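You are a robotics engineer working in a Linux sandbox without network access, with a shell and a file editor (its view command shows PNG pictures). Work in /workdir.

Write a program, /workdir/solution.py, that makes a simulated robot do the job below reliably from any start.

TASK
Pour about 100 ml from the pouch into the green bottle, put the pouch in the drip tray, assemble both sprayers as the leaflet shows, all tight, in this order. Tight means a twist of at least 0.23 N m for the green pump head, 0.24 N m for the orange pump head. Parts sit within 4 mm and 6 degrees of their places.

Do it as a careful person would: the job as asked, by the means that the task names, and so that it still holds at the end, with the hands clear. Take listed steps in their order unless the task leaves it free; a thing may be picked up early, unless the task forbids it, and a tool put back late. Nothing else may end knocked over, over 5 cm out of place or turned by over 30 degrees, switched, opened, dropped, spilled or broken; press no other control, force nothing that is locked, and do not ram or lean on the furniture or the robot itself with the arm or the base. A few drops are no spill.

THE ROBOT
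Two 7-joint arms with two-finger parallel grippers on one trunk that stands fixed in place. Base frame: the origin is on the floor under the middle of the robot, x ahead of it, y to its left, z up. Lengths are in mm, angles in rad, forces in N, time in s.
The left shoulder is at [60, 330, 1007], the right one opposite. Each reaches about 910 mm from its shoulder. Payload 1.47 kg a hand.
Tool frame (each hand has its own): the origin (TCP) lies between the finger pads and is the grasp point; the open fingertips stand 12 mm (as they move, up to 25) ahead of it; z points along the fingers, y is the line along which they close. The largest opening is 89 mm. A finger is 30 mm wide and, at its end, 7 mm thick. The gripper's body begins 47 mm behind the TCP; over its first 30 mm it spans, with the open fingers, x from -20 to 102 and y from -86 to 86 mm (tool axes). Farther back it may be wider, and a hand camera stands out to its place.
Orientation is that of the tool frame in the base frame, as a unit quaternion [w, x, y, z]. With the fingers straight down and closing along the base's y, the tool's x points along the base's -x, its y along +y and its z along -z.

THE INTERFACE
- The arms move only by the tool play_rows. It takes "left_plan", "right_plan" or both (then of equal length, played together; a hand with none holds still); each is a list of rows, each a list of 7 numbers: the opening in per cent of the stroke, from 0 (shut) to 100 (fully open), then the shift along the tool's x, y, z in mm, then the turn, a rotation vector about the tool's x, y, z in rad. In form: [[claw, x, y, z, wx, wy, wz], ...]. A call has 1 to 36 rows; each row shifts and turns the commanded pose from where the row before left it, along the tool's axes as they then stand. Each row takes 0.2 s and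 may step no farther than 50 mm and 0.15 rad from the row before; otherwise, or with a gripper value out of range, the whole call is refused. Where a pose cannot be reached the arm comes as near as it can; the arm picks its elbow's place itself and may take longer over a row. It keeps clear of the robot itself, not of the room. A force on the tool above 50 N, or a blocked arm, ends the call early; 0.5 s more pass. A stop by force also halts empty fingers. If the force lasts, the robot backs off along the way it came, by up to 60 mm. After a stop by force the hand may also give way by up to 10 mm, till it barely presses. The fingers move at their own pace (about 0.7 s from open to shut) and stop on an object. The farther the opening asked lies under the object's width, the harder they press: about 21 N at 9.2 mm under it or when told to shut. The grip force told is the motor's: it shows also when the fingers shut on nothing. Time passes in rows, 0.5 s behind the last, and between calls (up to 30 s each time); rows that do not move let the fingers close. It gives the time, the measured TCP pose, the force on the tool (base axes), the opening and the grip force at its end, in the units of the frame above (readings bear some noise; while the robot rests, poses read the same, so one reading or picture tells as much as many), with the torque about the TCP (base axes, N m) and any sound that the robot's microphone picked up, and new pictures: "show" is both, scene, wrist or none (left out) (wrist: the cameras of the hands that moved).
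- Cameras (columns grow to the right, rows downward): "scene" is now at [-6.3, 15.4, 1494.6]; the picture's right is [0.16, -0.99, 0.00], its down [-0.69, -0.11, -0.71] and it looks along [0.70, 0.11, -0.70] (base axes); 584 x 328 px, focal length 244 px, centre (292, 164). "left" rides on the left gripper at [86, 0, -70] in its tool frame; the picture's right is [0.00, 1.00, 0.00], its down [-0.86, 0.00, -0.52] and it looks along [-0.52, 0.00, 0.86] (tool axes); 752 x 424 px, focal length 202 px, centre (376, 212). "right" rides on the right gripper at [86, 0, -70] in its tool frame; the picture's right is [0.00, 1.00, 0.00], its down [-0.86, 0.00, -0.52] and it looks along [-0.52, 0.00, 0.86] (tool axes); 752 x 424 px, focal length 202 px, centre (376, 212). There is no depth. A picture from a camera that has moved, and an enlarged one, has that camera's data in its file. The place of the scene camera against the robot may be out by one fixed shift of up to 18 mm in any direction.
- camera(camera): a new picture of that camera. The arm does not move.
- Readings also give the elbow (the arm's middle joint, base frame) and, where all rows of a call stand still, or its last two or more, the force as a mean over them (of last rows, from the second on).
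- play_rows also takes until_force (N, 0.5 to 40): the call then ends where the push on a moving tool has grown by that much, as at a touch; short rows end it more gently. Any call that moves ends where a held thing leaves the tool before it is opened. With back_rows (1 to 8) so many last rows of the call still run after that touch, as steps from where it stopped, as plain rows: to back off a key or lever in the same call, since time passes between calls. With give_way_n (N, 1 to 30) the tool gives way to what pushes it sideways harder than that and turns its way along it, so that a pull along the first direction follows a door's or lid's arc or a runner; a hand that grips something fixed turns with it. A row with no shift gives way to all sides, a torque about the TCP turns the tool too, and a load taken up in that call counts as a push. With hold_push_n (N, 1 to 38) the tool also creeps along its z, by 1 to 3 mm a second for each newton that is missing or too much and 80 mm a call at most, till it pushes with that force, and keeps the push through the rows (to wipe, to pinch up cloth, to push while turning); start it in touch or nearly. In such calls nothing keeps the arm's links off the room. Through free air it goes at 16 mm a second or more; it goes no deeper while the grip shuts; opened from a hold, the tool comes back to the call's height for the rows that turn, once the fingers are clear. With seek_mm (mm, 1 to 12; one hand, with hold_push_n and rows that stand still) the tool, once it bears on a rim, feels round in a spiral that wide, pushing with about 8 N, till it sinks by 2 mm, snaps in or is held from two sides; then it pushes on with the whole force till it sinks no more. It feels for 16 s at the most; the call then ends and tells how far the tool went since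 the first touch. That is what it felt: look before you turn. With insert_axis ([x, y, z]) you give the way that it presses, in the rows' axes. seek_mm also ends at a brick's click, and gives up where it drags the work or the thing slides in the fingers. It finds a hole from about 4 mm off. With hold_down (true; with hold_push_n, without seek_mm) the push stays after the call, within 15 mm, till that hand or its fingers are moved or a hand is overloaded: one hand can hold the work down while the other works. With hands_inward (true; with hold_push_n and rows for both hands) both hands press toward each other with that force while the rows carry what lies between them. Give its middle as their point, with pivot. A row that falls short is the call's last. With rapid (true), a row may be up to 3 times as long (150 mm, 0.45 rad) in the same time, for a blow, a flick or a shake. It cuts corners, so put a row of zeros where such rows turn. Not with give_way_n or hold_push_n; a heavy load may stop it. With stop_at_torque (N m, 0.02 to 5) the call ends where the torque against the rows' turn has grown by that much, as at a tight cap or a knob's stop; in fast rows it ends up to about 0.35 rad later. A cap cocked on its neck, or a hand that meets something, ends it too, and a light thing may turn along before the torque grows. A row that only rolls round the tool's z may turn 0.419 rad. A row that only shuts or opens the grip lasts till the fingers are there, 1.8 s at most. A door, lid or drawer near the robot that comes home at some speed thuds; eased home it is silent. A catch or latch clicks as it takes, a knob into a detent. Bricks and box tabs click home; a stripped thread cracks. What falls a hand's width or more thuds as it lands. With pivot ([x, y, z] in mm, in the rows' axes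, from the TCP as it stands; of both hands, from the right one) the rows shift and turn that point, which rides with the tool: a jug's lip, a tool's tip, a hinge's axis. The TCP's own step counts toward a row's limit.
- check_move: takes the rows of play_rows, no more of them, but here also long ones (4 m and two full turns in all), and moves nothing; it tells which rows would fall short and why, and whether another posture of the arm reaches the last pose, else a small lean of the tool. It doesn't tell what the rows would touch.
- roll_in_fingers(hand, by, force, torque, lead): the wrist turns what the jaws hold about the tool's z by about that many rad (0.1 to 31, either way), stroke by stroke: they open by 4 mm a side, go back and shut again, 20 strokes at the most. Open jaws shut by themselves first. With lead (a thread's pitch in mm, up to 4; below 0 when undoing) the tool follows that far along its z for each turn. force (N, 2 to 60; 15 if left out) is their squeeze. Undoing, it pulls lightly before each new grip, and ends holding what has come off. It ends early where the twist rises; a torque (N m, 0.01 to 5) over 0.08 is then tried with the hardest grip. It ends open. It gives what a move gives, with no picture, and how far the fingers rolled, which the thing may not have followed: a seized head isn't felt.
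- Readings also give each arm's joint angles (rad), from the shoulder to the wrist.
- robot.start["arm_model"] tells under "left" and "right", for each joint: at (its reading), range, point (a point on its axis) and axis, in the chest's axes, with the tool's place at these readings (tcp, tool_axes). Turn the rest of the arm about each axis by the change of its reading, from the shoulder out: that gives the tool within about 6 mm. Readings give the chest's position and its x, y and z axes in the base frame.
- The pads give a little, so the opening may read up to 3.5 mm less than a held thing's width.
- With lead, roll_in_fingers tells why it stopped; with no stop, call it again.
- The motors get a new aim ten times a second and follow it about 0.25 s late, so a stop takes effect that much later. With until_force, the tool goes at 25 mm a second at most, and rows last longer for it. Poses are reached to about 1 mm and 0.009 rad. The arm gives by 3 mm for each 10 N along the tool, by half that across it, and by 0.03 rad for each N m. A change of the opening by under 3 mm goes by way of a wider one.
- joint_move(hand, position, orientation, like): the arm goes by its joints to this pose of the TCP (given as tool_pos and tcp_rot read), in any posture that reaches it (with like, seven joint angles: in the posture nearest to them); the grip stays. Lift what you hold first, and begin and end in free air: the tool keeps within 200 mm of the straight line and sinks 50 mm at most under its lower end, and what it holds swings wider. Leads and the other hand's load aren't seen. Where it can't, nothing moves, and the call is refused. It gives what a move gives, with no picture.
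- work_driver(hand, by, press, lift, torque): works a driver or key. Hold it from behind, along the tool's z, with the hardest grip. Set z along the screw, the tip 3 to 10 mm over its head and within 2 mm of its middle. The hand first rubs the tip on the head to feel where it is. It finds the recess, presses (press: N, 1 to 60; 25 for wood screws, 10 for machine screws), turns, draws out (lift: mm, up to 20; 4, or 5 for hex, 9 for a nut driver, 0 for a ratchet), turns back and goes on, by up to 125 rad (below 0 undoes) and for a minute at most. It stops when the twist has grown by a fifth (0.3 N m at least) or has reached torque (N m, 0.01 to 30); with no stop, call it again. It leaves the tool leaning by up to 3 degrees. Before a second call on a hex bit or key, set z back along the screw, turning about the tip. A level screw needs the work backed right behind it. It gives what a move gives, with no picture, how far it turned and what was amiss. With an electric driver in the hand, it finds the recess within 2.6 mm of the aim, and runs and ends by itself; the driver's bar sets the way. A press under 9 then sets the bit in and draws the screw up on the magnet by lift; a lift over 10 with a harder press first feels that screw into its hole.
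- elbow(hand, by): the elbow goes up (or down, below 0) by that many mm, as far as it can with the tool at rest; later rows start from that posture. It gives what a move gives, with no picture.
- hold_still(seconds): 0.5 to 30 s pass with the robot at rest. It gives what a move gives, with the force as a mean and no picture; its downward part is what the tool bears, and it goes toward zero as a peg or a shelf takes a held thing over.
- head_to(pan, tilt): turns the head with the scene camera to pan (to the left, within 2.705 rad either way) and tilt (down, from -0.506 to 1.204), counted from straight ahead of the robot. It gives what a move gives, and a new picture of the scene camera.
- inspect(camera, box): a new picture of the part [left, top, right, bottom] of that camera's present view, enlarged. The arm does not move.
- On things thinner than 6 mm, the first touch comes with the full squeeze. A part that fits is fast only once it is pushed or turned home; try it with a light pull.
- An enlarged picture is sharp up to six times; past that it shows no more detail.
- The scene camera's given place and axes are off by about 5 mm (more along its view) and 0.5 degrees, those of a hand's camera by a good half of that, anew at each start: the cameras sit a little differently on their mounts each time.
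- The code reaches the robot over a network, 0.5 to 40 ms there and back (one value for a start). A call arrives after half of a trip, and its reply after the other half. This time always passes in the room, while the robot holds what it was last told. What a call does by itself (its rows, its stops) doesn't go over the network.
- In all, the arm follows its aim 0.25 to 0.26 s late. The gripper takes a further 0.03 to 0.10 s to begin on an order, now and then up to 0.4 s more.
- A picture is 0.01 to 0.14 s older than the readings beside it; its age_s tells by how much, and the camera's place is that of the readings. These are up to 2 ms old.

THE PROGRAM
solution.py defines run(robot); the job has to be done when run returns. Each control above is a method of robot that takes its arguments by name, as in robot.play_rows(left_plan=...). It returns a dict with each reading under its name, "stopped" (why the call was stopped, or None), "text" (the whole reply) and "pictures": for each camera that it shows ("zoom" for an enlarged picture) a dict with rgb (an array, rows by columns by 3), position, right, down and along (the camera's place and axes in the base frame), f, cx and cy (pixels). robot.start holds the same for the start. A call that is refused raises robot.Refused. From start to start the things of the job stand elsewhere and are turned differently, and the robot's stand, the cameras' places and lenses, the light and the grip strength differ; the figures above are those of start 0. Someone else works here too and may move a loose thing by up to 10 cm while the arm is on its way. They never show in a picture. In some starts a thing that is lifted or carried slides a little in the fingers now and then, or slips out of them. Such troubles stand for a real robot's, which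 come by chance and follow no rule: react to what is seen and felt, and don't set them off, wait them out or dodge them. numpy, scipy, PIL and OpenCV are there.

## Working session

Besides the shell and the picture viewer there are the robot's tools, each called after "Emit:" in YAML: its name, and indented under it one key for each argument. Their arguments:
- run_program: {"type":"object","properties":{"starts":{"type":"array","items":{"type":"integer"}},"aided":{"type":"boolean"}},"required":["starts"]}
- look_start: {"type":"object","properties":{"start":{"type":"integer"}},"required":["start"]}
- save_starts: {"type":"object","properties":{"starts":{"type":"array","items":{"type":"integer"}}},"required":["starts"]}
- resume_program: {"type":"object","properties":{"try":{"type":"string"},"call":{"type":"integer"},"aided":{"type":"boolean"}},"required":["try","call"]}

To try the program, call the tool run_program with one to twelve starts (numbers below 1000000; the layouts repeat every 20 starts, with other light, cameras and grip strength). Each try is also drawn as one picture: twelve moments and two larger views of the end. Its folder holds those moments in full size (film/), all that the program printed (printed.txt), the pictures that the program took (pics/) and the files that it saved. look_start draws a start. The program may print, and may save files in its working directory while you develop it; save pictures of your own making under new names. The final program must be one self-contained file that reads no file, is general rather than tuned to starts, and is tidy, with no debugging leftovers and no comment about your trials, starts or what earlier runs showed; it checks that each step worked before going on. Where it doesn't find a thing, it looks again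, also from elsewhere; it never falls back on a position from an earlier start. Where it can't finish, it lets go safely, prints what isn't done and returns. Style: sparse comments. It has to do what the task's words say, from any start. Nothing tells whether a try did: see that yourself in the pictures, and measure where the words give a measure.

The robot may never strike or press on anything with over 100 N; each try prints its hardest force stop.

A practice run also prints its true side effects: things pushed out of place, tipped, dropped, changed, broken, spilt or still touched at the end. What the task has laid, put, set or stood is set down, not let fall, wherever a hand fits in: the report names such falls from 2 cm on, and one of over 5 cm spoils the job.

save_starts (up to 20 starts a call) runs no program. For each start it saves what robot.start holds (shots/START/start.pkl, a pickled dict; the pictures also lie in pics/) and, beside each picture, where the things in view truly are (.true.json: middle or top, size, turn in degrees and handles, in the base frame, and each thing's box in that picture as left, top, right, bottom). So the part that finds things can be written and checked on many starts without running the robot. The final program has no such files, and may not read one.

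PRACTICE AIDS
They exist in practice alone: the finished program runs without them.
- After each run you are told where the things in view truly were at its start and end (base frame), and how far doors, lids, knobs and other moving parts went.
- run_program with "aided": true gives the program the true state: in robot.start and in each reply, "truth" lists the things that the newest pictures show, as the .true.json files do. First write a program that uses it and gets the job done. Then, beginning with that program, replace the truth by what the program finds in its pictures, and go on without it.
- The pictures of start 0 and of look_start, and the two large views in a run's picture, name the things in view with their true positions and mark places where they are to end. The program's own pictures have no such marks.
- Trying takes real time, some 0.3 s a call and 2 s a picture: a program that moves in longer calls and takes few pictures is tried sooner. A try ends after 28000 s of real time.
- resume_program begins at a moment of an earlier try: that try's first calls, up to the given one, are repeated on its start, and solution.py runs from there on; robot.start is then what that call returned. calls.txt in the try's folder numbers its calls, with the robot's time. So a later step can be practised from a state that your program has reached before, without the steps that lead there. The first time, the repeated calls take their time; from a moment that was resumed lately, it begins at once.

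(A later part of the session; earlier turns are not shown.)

View /workdir/tmp/m.png

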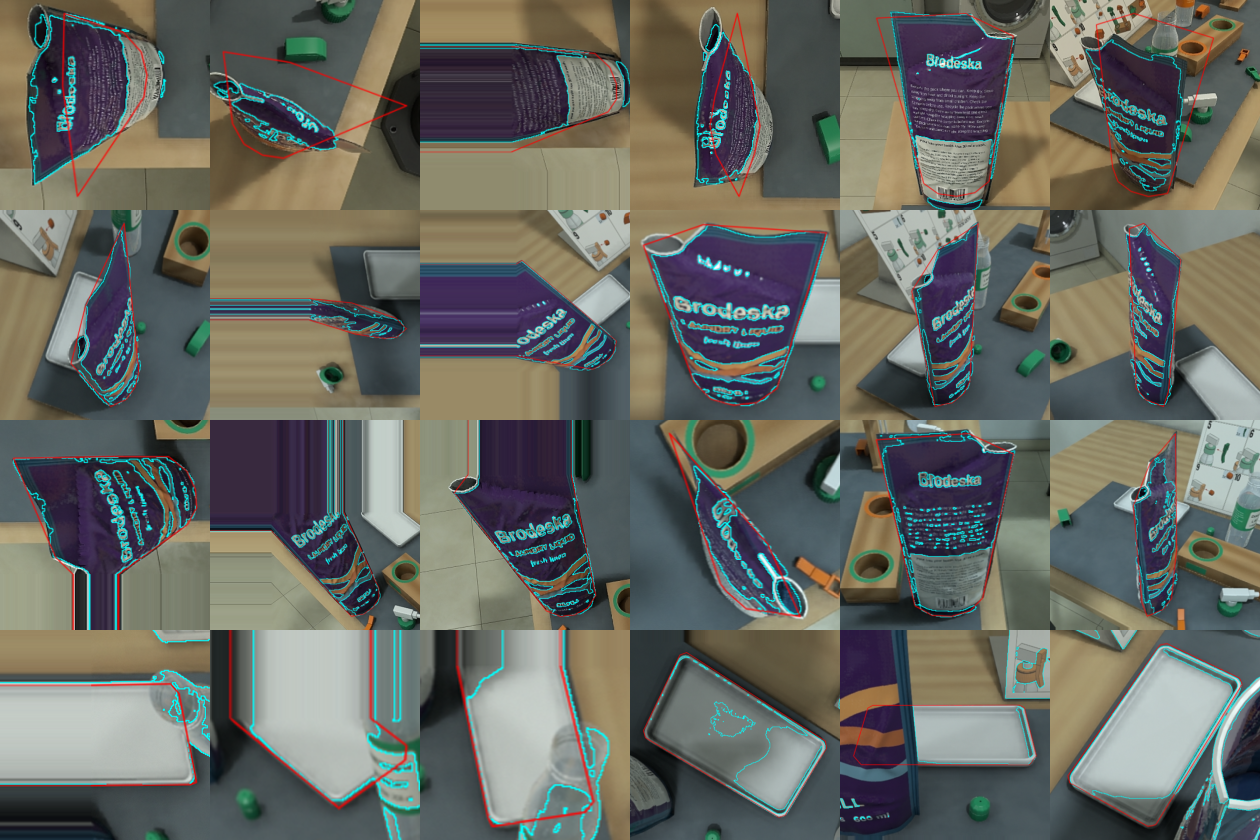

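```bash
cd /workdir; ls dev dev/src dev/x; wc -l dev/src/*; cat dev/src/10_geom.py dev/src/20_models.py
```

```text
dev:
base0.py
e1.py
e2.py
e3.py
e4.py
e5.py
e6.py
e7.py
e8.py
kin0.py
load.py
log.txt
meas.py
mk.sh
mont.py
ortho.py
src
t1.py
t2.py
t_cal.py
t_cal2.py
t_cloud.py
t_col.py
t_col2.py
t_cov.py
t_fit.py
t_mask.py
t_ov.py
t_ov2.py
t_sur.py
tr.py
x

dev/src:
10_geom.py
20_models.py
30_views.py
35_fit.py
40_kin.py
50_hand.py

dev/x:
cell0.py
dbg1.py
dbg2.py
dbg3.py
fit0.py
p1.py
p10.py
p11.py
p12.py
p13.py
p14.py
p15.py
p2.py
p3.py
p4.py
p5.py
p6.py
p7.py
p8.py
p9.py
  178 dev/src/10_geom.py
  142 dev/src/20_models.py
  108 dev/src/30_views.py
  128 dev/src/35_fit.py
  169 dev/src/40_kin.py
  256 dev/src/50_hand.py
  981 total
"""Fill the green bottle from the pouch, stow the pouch and assemble both sprayers.

Poses are 4x4 matrices in the base frame; lengths are in mm.
"""
import itertools
import time

import cv2
import numpy as np
from scipy import ndimage, optimize
from scipy.sparse import csgraph
from scipy.spatial.transform import Rotation

X, Y, Z = np.eye(3)
rad = np.radians
CHANCE = np.random.default_rng(0)


class Trouble(Exception):
    """A step did not work out."""


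# ---------------------------------------------------------------- geometry

def norm(v):
    return np.sqrt(np.sum(np.square(v), axis=-1))


def unit(v):
    return v / np.maximum(norm(v), 1e-9)[..., None]


def dot(a, b):
    return np.sum(a * b, axis=-1)


def wrap(angle):
    return (angle + np.pi) % (2 * np.pi) - np.pi


def heading(angle):
    return np.stack([np.cos(angle), np.sin(angle), np.zeros_like(angle)], -1)


def bearing(v):
    return np.arctan2(v[..., 1], v[..., 0])


def rot(v):
    v = np.array(v, float)
    return Rotation.from_rotvec(v.reshape(-1, 3)).as_matrix().reshape(v.shape + (3,))


def rotvec(R):
    return Rotation.from_matrix(np.array(R).reshape(-1, 3, 3)).as_rotvec().reshape(R.shape[:-1])


def pose(p=(0, 0, 0), R=np.eye(3)):
    p = np.asarray(p, float)
    T = np.zeros(np.broadcast_shapes(p.shape[:-1], R.shape[:-2]) + (4, 4))
    T[..., :3, :3], T[..., :3, 3], T[..., 3, 3] = R, p, 1
    return T


def turn(v):
    return pose(R=rot(v))


def upright(p, yaw):
    return pose(p, rot(np.multiply.outer(yaw, Z)))


def axes(z, x):
    """Rotation with the given z axis and its x axis as near to x as can be."""
    z = unit(z)
    x = unit(x - z * dot(x, z)[..., None])
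    return np.stack(np.broadcast_arrays(x, np.cross(z, x), z), -1)


def inv(T):
    return np.linalg.inv(T)


def at(T):
    return T[..., :3, 3]


def apply(T, points):
    points = np.asarray(points, float)
    origin = at(T) if points.ndim == 1 else at(T)[..., None, :]
    return points @ np.swapaxes(T[..., :3, :3], -1, -2) + origin


def shifted(T, v):
    return pose(at(T) + v, T[..., :3, :3])


def backed(T, distance):
    return shifted(T, -distance * T[..., :3, 2])


def about(point, v):
    """The turn by rotation vector v about a point."""
    return pose(point) @ turn(v) @ pose(-point)


def twist(A, B):
    """Rotation vector, in the base frame, that turns A into B."""
    return rotvec(B[..., :3, :3] @ np.swapaxes(A[..., :3, :3], -1, -2))


def lean(T):
    return np.arccos(np.clip(T[..., 2, 2], -1, 1))


def between(keys, step, angle):
    """Poses along straight legs through the key poses (axis -3), the first one included."""
    out = [keys[..., 0, :, :]]
    for k in range(1, keys.shape[-3]):
        A, B = keys[..., k - 1, :, :], keys[..., k, :, :]
        d, w = at(B) - at(A), twist(A, B)
        n = int(np.ceil(max(norm(d).max() / step, norm(w).max() / angle, 1)))
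        out += [pose(at(A) + d * i / n, rot(w * i / n) @ A[..., :3, :3]) for i in range(1, n + 1)]
    return np.stack(out, -3)


def legs(*keys):
    return np.stack(np.broadcast_arrays(*keys), -3)


class Solid:
    """A box whose upright edges are grown by a radius; with no width it is a cylinder."""

    def __init__(self, T, half, radius=0.0):
        self.T, self.half, self.radius = T, np.array(half, float), radius

    def moved(self, T, pad=0.0):
        return Solid(T @ self.T, self.half + pad * Z, self.radius + pad)

    def extent(self):
        return np.abs(self.T[:3, :3]) @ (self.half + self.radius * (X + Y))

    def distance(self, points):
        d = np.abs((points - at(self.T)) @ self.T[:3, :3]) - self.half
        side = norm(np.maximum(d[..., :2], 0)) + np.minimum(d[..., :2].max(-1), 0) - self.radius
        outside = np.hypot(np.maximum(side, 0), np.maximum(d[..., 2], 0))
        return outside + np.minimum(np.maximum(side, d[..., 2]), 0)


def block(low, high):
    low, high = np.array(low, float), np.array(high, float)
    return Solid(pose((low + high) / 2), np.abs(high - low) / 2)


def rod(a, b, radius):
    a, b = np.array(a, float), np.array(b, float)
    side = X if abs(unit(b - a)[0]) < 0.9 else Y
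    return Solid(pose((a + b) / 2, axes(b - a, side)), [0, 0, norm(b - a) / 2], radius)


ROOMY = 20.0


def clearance(centres, radii, solids):
    """Least gap, up to ROOMY, between each set of balls (axis -2) and the solids."""
    points = centres.reshape(-1, 3)
    r = np.broadcast_to(radii, centres.shape[:-1]).ravel()
    gap = np.full(len(points), ROOMY)
    x, y, z = np.ascontiguousarray(points.T)
    bottom = z - r - ROOMY
    for solid in solids:
        middle, extent = at(solid.T), solid.extent()
        near = np.flatnonzero(bottom < middle[2] + extent[2])
        near = near[np.abs(y[near] - middle[1]) < r[near] + extent[1] + ROOMY]
        near = near[np.abs(x[near] - middle[0]) < r[near] + extent[0] + ROOMY]
        if len(near):
            gap[near] = np.minimum(gap[near], solid.distance(points[near]) - r[near])
    return gap.reshape(centres.shape[:-1]).min(-1)


# ---------------------------------------------------------------- the things

TABLE, MAT = 740.0, 749.0


def beads(a, b, radius):
    """Rows of x, y, z, radius for a string of balls from a to b."""
    count = int(np.ceil(norm(np.subtract(a, b)) / radius)) + 1
    return np.linspace([*a, radius], [*b, radius], count)


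def post(radius, low, high):
    return rod(low * Z, high * Z, radius)


def rings(*profile, x=0.0):
    """Points on circles round an upright axis, given as radius and height."""
    return np.vstack([radius * heading(rad(np.arange(0, 360, 15))) + [x, 0, z] for radius, z in profile])


def mirrored(*points):
    return np.vstack([points, np.multiply(points, [1, -1, 1])]).astype(float)


def prism(half_width, *profile):
    return mirrored(*[(x, half_width, z) for x, z in profile])


def stances(*ways):
    """Orientations from pairs of a rotation vector in degrees and a count of bearings."""
    return np.vstack([turn(np.outer(np.arange(count) * 2 * np.pi / count, Z)) @ turn(rad(tipped))
                      for tipped, count in ways])


class Shape:
    """Solids stand for a thing at rest, balls for it when carried, patches for how it looks.

    A patch is a colour ("own" is the thing's) and points that span it. The first patch
    shows about `span` mm wide, at one of the `heights` over the table. The `telling` axes are
    those whose direction matters, and `perch` is how high over the ground the thing rests.
    """

    def __init__(self, solids, balls=(), patches=(), stances=None, span=None, heights=None,
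                 telling=(0, 2), perch=0):
        self.solids, self.patches = solids, patches
        self.balls = np.vstack([np.zeros((0, 4)), *balls])
        self.stances, self.span, self.heights = stances, span, heights
        self.telling, self.perch = telling, perch


ANY_SIDE = stances((0 * X, 8), (90 * X, 6), (-90 * X, 6), (180 * X, 6))
SHAPES = {
    "holder": Shape(
        [block([-120, -42, 0], [120, 42, 38])],
        [beads([-103, y, 19], [103, y, 19], 19) for y in (-25, 25)],
        [("green", rings((35, 38.3), x=-75)), ("orange", rings((35, 38.3), x=75))],
        stances((0 * X, 24)), (60, 80), [45]),
    "pouch": Shape(
        [block([-52, -28, 0], [52, 28, 125]), block([-60, -20, 125], [60, 20, 190]),
         block([-63, -10, 190], [63, 10, 251])],
        [beads([x, 0, 26], [x * 1.2, 0, 170], 26) for x in (-28, 0, 28)]
        + [beads([-50, 0, z], [50, 0, z], 14) for z in (208, 237)],
        [("purple", mirrored((-55, 0, 0), (55, 0, 0), (-60, 0, 130), (60, 0, 130), (-63, 0, 251),
                             (17, 0, 251), (62, 0, 230), (0, 28, 0), (-30, 22, 0), (30, 22, 0),
                             (0, 28, 100), (-30, 22, 100), (30, 22, 100), (0, 20, 160)))],
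        stances((0 * X, 12)), (120, 400), [130]),
    "tray": Shape(
        [block([-90, -47.5, 0], [90, 47.5, 12])], [],
        [("white", mirrored((-90, 42, 12), (-85, 47.5, 12), (85, 47.5, 12), (90, 42, 12),
                            (-85, 43, 2), (85, 43, 2)))],
        stances((0 * X, 7)), (140, 230), [16], telling=[2]),
    "bottle": Shape(
        [post(26, 0, 122), post(17, 122, 150)],
        [beads([0, 0, 26], [0, 0, 104], 26), beads([0, 0, 133], [0, 0, 133], 17)]
        + [beads([x, -13, 8], [x, 13, 8], 8) for x in (-13, 13)],
        [("own", rings((26.2, 52), (26.2, 102)))],
        stances((0 * X, 1), (90 * X, 5)), (42, 85), [85, 40], telling=[2]),
    "tube": Shape(
        [post(3.5, 0, 140), post(16.5, 139, 144), post(6.5, 144, 156)],
        [beads([0, 0, 4], [0, 0, 130], 4)],
        [("white", rings((16.5, 141), (16.5, 143), (6.5, 156)))],
        stances((0 * X, 1)), (26, 44), [175], telling=[2], perch=21),
    "head": Shape(
        [post(21, 0, 22), post(9, 22, 34), block([-22, -8, 32], [24, 8, 52]),
         block([24, -6, 36], [42, 6, 48])],
        [beads([x, -9, 9], [x, 9, 9], 9) for x in (-9, 9)] + [beads([-14, 0, 42], [34, 0, 42], 9)],
        [("own", rings((21, 0), (21, 20), (19.5, 22))),
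         ("white", np.vstack([prism(8, (-22, 34), (-22, 52), (24, 34), (24, 52)),
                              prism(6, (34, 37), (34, 49)), prism(3, (42, 40), (42, 46)),
                              rings((8, 24))[::3]]))],
        stances((0 * X, 8), (111 * X, 8), (-111 * X, 8), (-90 * Y, 8)), (30, 56), [22]),
    "hood": Shape(
        [block([-30.5, -11.5, 0], [30.5, 11.5, 25])],
        [beads([-20, 0, 12], [20, 0, 12], 11.5)],
        [("own", prism(11.5, (-30.2, 0), (-27.9, 9.7), (-20.8, 19.1), (-16.5, 21.1), (-10, 23.5),
                       (8, 24.5), (17.8, 23.4), (30.1, 22), (30.1, 6.2), (19.5, 0)))],
        ANY_SIDE, (38, 76), [20]),
    "trigger": Shape(
        [block([-31.5, -9.5, 0], [-10.7, 9.5, 10]), block([-10.7, -6.5, 0], [31.5, 6.5, 14])],
        [beads([-27, y, 5], [-15, y, 5], 5) for y in (-4.5, 4.5)] + [beads([-8, 0, 6], [26, 0, 10], 6)],
        [("own", np.vstack([prism(9.5, (-31.5, 0), (-31.5, 10), (-11, 0), (-11, 10)),
                            prism(6.5, (10.5, 0), (22.5, 4), (31.3, 11.5), (29.3, 13.6))]))],
        ANY_SIDE, (38, 76), [12]),
    "nozzle": Shape(
        [post(9, 0, 17)], [beads([0, 0, 8.5], [0, 0, 8.5], 8.5)],
        [("own", rings((8.9, 0), (8.9, 14), (5.75, 17)))],
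        stances((0 * X, 1), (180 * X, 1), (90 * X, 8)), (12, 30), [14], telling=[2]),
    "stand": Shape([block([-48, -32, 0], [48, 32, 162])]),
    "mat": Shape([block([-170, -440, 0], [170, 440, 9])]),
}


class Thing:
    """Something on the table or in a hand. What is seated on it rides along."""

    def __init__(self, kind, colour=None):
        self.kind, self.colour, self.shape = kind, colour, SHAPES[kind]
        self.T = None
        self.riders = []
        self.wet = kind == "pouch"
        self.patches = [(colour if hue == "own" else hue, points) for hue, points in self.shape.patches]

    def __str__(self):
        return f"{self.colour} {self.kind}" if self.colour else self.kind

    def family(self):
        return [self] + [thing for rider in self.riders for thing in rider.family()]

    def move(self, T):
        for rider in self.riders:
            rider.move(T @ inv(self.T) @ rider.T)
        self.T = T

    def solids(self):
        return [] if self.T is None else [solid.moved(self.T) for solid in self.shape.solids]

    def balls(self):
        """Balls that cover it and its riders, in its own frame."""
        return np.vstack([np.column_stack([apply(inv(self.T) @ thing.T, thing.shape.balls[:, :3]),
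                                           thing.shape.balls[:, 3]]) for thing in self.family()])
```

```bash
cd /workdir; cat dev/src/30_views.py dev/src/35_fit.py
```

```text
# ---------------------------------------------------------------- pictures

COMPASS = heading(rad(np.arange(0, 360, 15)))[:, :2]
HUES = {  # from log red/green, log green/blue and log brightness, all against the mat
    "green": lambda a, b, light: (a < -0.3) & (b > 0.13),
    "orange": lambda a, b, light: (a + 0.3 * b > 0.66) & (b > 0.35),
    "purple": lambda a, b, light: b - 0.15 * np.abs(a) < -0.15,
    "white": lambda a, b, light: (np.abs(a - 0.06) < 0.09) & (np.abs(b - 0.05) < 0.1) & (light > 0.3),
    "wood": lambda a, b, light: (a > 0.12) & (b > 0.2),
}


def blocked(eye, points, solids):
    """Whether one of the solids, taken as a box, lies between the eye and each point."""
    if not solids:
        return np.zeros(np.broadcast_shapes(eye.shape, points.shape)[:-1], bool)
    into = inv(np.array([solid.T for solid in solids]))
    half = np.array([solid.half + solid.radius * (X + Y) for solid in solids])
    a, b = (np.tensordot(p, into[:, :3, :3], (-1, -1)) + at(into) for p in (eye, points))
    step = 1 / (b - a + 1e-9)
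    first, last = (-a * step - half * np.abs(step)).max(-1), (-a * step + half * np.abs(step)).min(-1)
    return (np.maximum(first, 0) < np.minimum(last, 1)).any(-1)


class View:
    """A picture from a hand's camera, with the solids that may hide things in it."""

    def __init__(self, picture, hand, screens):
        self.rgb = np.ascontiguousarray(picture["rgb"], np.uint8)
        self.given = pose(picture["position"], axes(np.array(picture["along"]), np.array(picture["right"])))
        self.f, self.centre = picture["f"], np.array([picture["cx"], picture["cy"]]) - 0.5
        self.size = np.array(self.rgb.shape[1::-1])
        self.hand, self.screens = hand, screens
        self.found = {}

    @property
    def T(self):
        return self.given @ self.hand.mount

    def project(self, points):
        T = self.T
        d = (points - at(T)) @ T[:3, :3]
        return self.centre + self.f * d[..., :2] / np.maximum(d[..., 2:], 1)

    def rays(self, pixels):
        d = (pixels - self.centre) / self.f
        return unit(np.concatenate([d, np.ones_like(d[..., :1])], -1)) @ self.T[:3, :3].T

    def frames(self, pixels):
        return ((pixels > 2) & (pixels < self.size - 3)).all(-1)

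    def sample(self, image, points):
        """Values of an image like this one at points in space, nan where it doesn't show them."""
        pixels = self.project(points)
        u, v = np.moveaxis(np.clip(pixels.round(), 0, self.size - 1).astype(int), -1, 0)
        values = image[v, u].astype(float)
        values[~self.frames(pixels)] = np.nan
        return values

    def mask(self, hue):
        smooth = cv2.GaussianBlur(self.rgb.astype(np.float32), (0, 0), 0.9)
        r, g, b = cv2.split(np.log((smooth + 4) / (self.hand.grey + 4).astype(np.float32)))
        return HUES[hue](r - g, g - b, g).astype(np.uint8)

    def blobs(self, hue):
        """For each blob of this colour, how far it reaches in each direction of the compass."""
        if hue not in self.found:
            contours = cv2.findContours(self.mask(hue), cv2.RETR_LIST, cv2.CHAIN_APPROX_SIMPLE)[0]
            self.found[hue] = np.reshape([(c[:, 0] @ COMPASS.T).max(0) + 1 for c in contours
                                          if cv2.contourArea(c, True) < -8], (-1, len(COMPASS)))
        return self.found[hue]


def mismatch(a, b, pixels):
    """By how many pixels the rays through matched points of two views miss each other."""
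    u, v, base = a.rays(pixels[:, :2]), b.rays(pixels[:, 2:]), at(b.T) - at(a.T)
    return np.cross(u, v) @ base / np.hypot(norm(np.cross(base, v)) / a.f, norm(np.cross(base, u)) / b.f)


def calibrate(views, hands):
    """Find how each camera sits on its mount, from details that several pictures share."""
    sift, matcher = cv2.SIFT_create(900, contrastThreshold=0.02), cv2.BFMatcher()
    details = [(view, *sift.detectAndCompute(cv2.cvtColor(view.rgb, cv2.COLOR_RGB2GRAY), None))
               for view in views]
    pairs = []
    for (a, spots_a, keys_a), (b, spots_b, keys_b) in itertools.combinations(details, 2):
        if min(len(spots_a), len(spots_b)) > 5 and norm(at(a.T) - at(b.T)) > 80:
            same = np.reshape([spots_a[m.queryIdx].pt + spots_b[m.trainIdx].pt
                               for m, n in matcher.knnMatch(keys_a, keys_b, 2)
                               if m.distance < 0.7 * n.distance], (-1, 4)) - 0.25
            sound = np.abs(mismatch(a, b, same)) < 0.025 * min(a.f, b.f)
            if sound.sum() > max(8, len(same) / 2):
                pairs.append((a, b, same[sound]))

    def misses(offsets):
        for hand, offset in zip(hands, offsets.reshape(-1, 6)):
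            hand.mount = pose(offset[:3], rot(offset[3:] / 500))
        return np.concatenate([offsets / 15] + [mismatch(*pair) for pair in pairs])

    offsets = np.zeros(6 * len(hands))
    for pixels in (3, 0.6):
        r = optimize.least_squares(misses, offsets, loss="cauchy", f_scale=pixels, xtol=1e-3)
        offsets = r.x
    misses(offsets)
    r.pairs = pairs
    return r


# ---------------------------------------------------------------- fitting shapes to pictures

def contacts(thing, poses, view, slack, screens):
    """Compare the outline of the thing, at each of the poses, with the blobs inside it.

    For each patch and compass direction this gives the outermost point, the direction in space,
    how many mm the blobs reach beyond that point, and how uncertain that is (inf if hidden).
    """
    T, rows, out = view.T, np.arange(len(poses))[:, None], []
    for hue, points in thing.patches:
        P = apply(poses, points)
        pixels = view.project(P)
        reach = pixels @ COMPASS.T
        scale = np.abs((P.mean(1, keepdims=True) - at(T)) @ T[:3, 2]) / view.f
        blobs = view.blobs(hue)
        inside = (blobs < (reach.max(1) + slack / scale + 1)[:, None]).all(-1)
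        seen = np.where(inside[..., None], blobs, -1e4).max(1, initial=-1e4)
        shown = view.frames(pixels)
        if thing.kind == "bottle":  # only the near side of the label shows its colour
            outward = unit(points * (X + Y)) @ np.swapaxes(poses[:, :3, :3], 1, 2)
            facing = dot(outward, unit(at(T) - P))
            shown &= (facing > -0.14) & (facing.max(1, keepdims=True) > 0.45)
        outer = reach.argmax(1)
        P, shown = P[rows, outer], shown[rows, outer]
        if screens is not None:
            shown &= ~blocked(at(T), P, screens + view.screens)
        across = COMPASS @ T[:3, :2].T
        sight = unit(P - at(T))
        across = unit(across - T[:3, 2] * (dot(sight, across) / (sight @ T[:3, 2]))[..., None])
        blur = 0.4 + scale * (1 + view.f / 1500)
        out.append((P, across, (seen - reach.max(1)) * scale, np.where(shown, blur, np.inf)))
    return out


def align(thing, poses, views, slacks, screens=None, stiffness=np.eye(6) * 1e-3):
    """Refine each of the poses. Also gives the share of the outline that fits, and how much was seen.

    The stiffness weighs shifts (mm) and turns (rad) away from the given poses.
    """
    centre = np.vstack([points for _, points in thing.patches]).mean(0)
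    moved = np.zeros((len(poses), 6, 1))
    for slack in slacks:
        found = [c for view in views for c in contacts(thing, poses, view, slack, screens)]
        P, across, miss, blur = (np.concatenate(column, 1) for column in zip(*found))
        middle = apply(poses, centre)
        J = np.concatenate([across, np.cross(P - middle[:, None], across)], -1)
        weight = 1 / (1 + (miss / (blur + slack / 6)) ** 2) ** 2 / blur ** 2
        weighted = np.swapaxes(J * weight[..., None], 1, 2)
        step = np.linalg.solve(weighted @ J + stiffness + np.diag([0.01] * 3 + [10] * 3),
                               weighted @ miss[..., None] - stiffness @ moved)
        moved += step
        poses = pose(step[:, :3, 0]) @ about(middle, step[:, 3:, 0]) @ poses
    shown = np.isfinite(blur)
    fitting = shown / (1 + ((miss - (J @ step)[..., 0]) / blur) ** 2)
    return poses, fitting.sum(1) / (shown.sum(1) + 4), shown.sum(1) / len(COMPASS) / len(thing.patches)


RESTING = np.diag([0, 0, 1e5, 1e9, 1e9, 0])


def recognise(thing, spot, views, screens, ground):
    """The best pose of the thing with its first patch near this spot, how well it fits,
    and by how much it beats the best pose that is turned quite differently."""
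    views = [view for view in views if view.frames(view.project(spot))] or views
    shape, points = thing.shape, np.vstack([[0, 0, 0], *(points for _, points in thing.patches)])
    poses = pose(spot) @ shape.stances @ pose(-thing.patches[0][1].mean(0))
    poses[:, 2, 3] = ground + shape.perch - apply(shape.stances, points)[..., 2].min(1)
    slacks = max(shape.span[1] / 9, 20) * np.array([1, 0.8, 0.6, 0.4, 0.25])
    poses, quality, _ = align(thing, poses, views, slacks, stiffness=RESTING)
    level, resting, _ = align(thing, poses[np.argsort(-quality)[:5]], views, (6, 3, 3), screens, RESTING)
    loose, tilted, _ = align(thing, level, views, (14, 10, 6, 3, 3), screens)
    poses, quality = np.vstack([level, loose]), np.append(resting, tilted - 0.09)
    best = quality.argmax()
    alike = dot(*np.swapaxes(np.broadcast_arrays(poses, poses[best]), -1, -2))[:, shape.telling].min(1) > 0.8
    return poses[best], quality[best], quality[best] - quality[~alike].max(initial=0)


def neck_first(T, views):
    """The label doesn't tell which way a bottle lies, but its foot is broad and bright."""
    flipped = T @ about(77 * Z, np.pi * T[2, :3])
    side = unit(np.cross(T[:3, 2], Z))

    def blue(T):
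        points = apply(T, np.outer(range(6, 18, 2), Z))[:, None] + np.outer([-22, -20, 20, 22], side)
        return np.array([view.sample(view.rgb[..., 2], points) for view in views])

    return T if np.nansum(blue(T) - blue(flipped)) > 0 else flipped


def mat_pose(views):
    step, corner = 3, np.array([475, -750, MAT])
    grid = corner + step * np.moveaxis(np.mgrid[:160, :500, :1][..., 0], 0, -1)
    wood = np.array([view.sample(view.mask("wood"), grid) for view in views])
    bare = ndimage.binary_fill_holes(np.nansum(wood - 0.5, 0) < 0).astype(np.uint8)
    score = 2 * bare.astype(np.float32) - 1
    fits = []
    for yaw in np.arange(-12, 12.1, 0.4):
        spin = cv2.getRotationMatrix2D((250, 80), -yaw, 1)
        sums = cv2.boxFilter(cv2.warpAffine(score, spin, (500, 160), borderValue=-1), -1,
                             (880 // step, 340 // step), borderType=cv2.BORDER_CONSTANT)
        _, top, _, where = cv2.minMaxLoc(sums)
        fits.append((top, yaw, *cv2.invertAffineTransform(spin) @ [*where, 1]))
    top, yaw, column, row = max(fits)
    return upright([*corner[:2] + step * np.array([row, column]), TABLE], rad(yaw)) if top > 0.5 else None


def spots(thing, views):
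    """Places at which several views show a blob like the thing's first patch."""
    half, (narrow, wide) = len(COMPASS) // 2, thing.shape.span
    places = [np.zeros((0, 3))]
    for view in views:
        blobs = view.blobs(thing.patches[0][0])
        rays, eye = view.rays(blobs @ COMPASS / half), at(view.T)
        for height in thing.shape.heights:
            way = (TABLE + height - eye[2]) / rays[:, 2]
            span = (blobs[:, :half] + blobs[:, half:]).max(1) * way * (rays @ view.T[:3, 2]) / view.f
            places.append((eye + way[:, None] * rays)[(span > narrow) & (span < wide)])
    places = np.vstack(places)
    places = places[(np.abs(places[:, :2] - [700, 0]) < [250, 800]).all(1)]
    while len(places) > 1:
        close = norm(places[:, None] - places) < 6 + narrow / 3
        group = close[close.sum(1).argmax()]
        if group.sum() < 2:
            break
        yield np.median(places[group], 0)
        places = places[~group]
```

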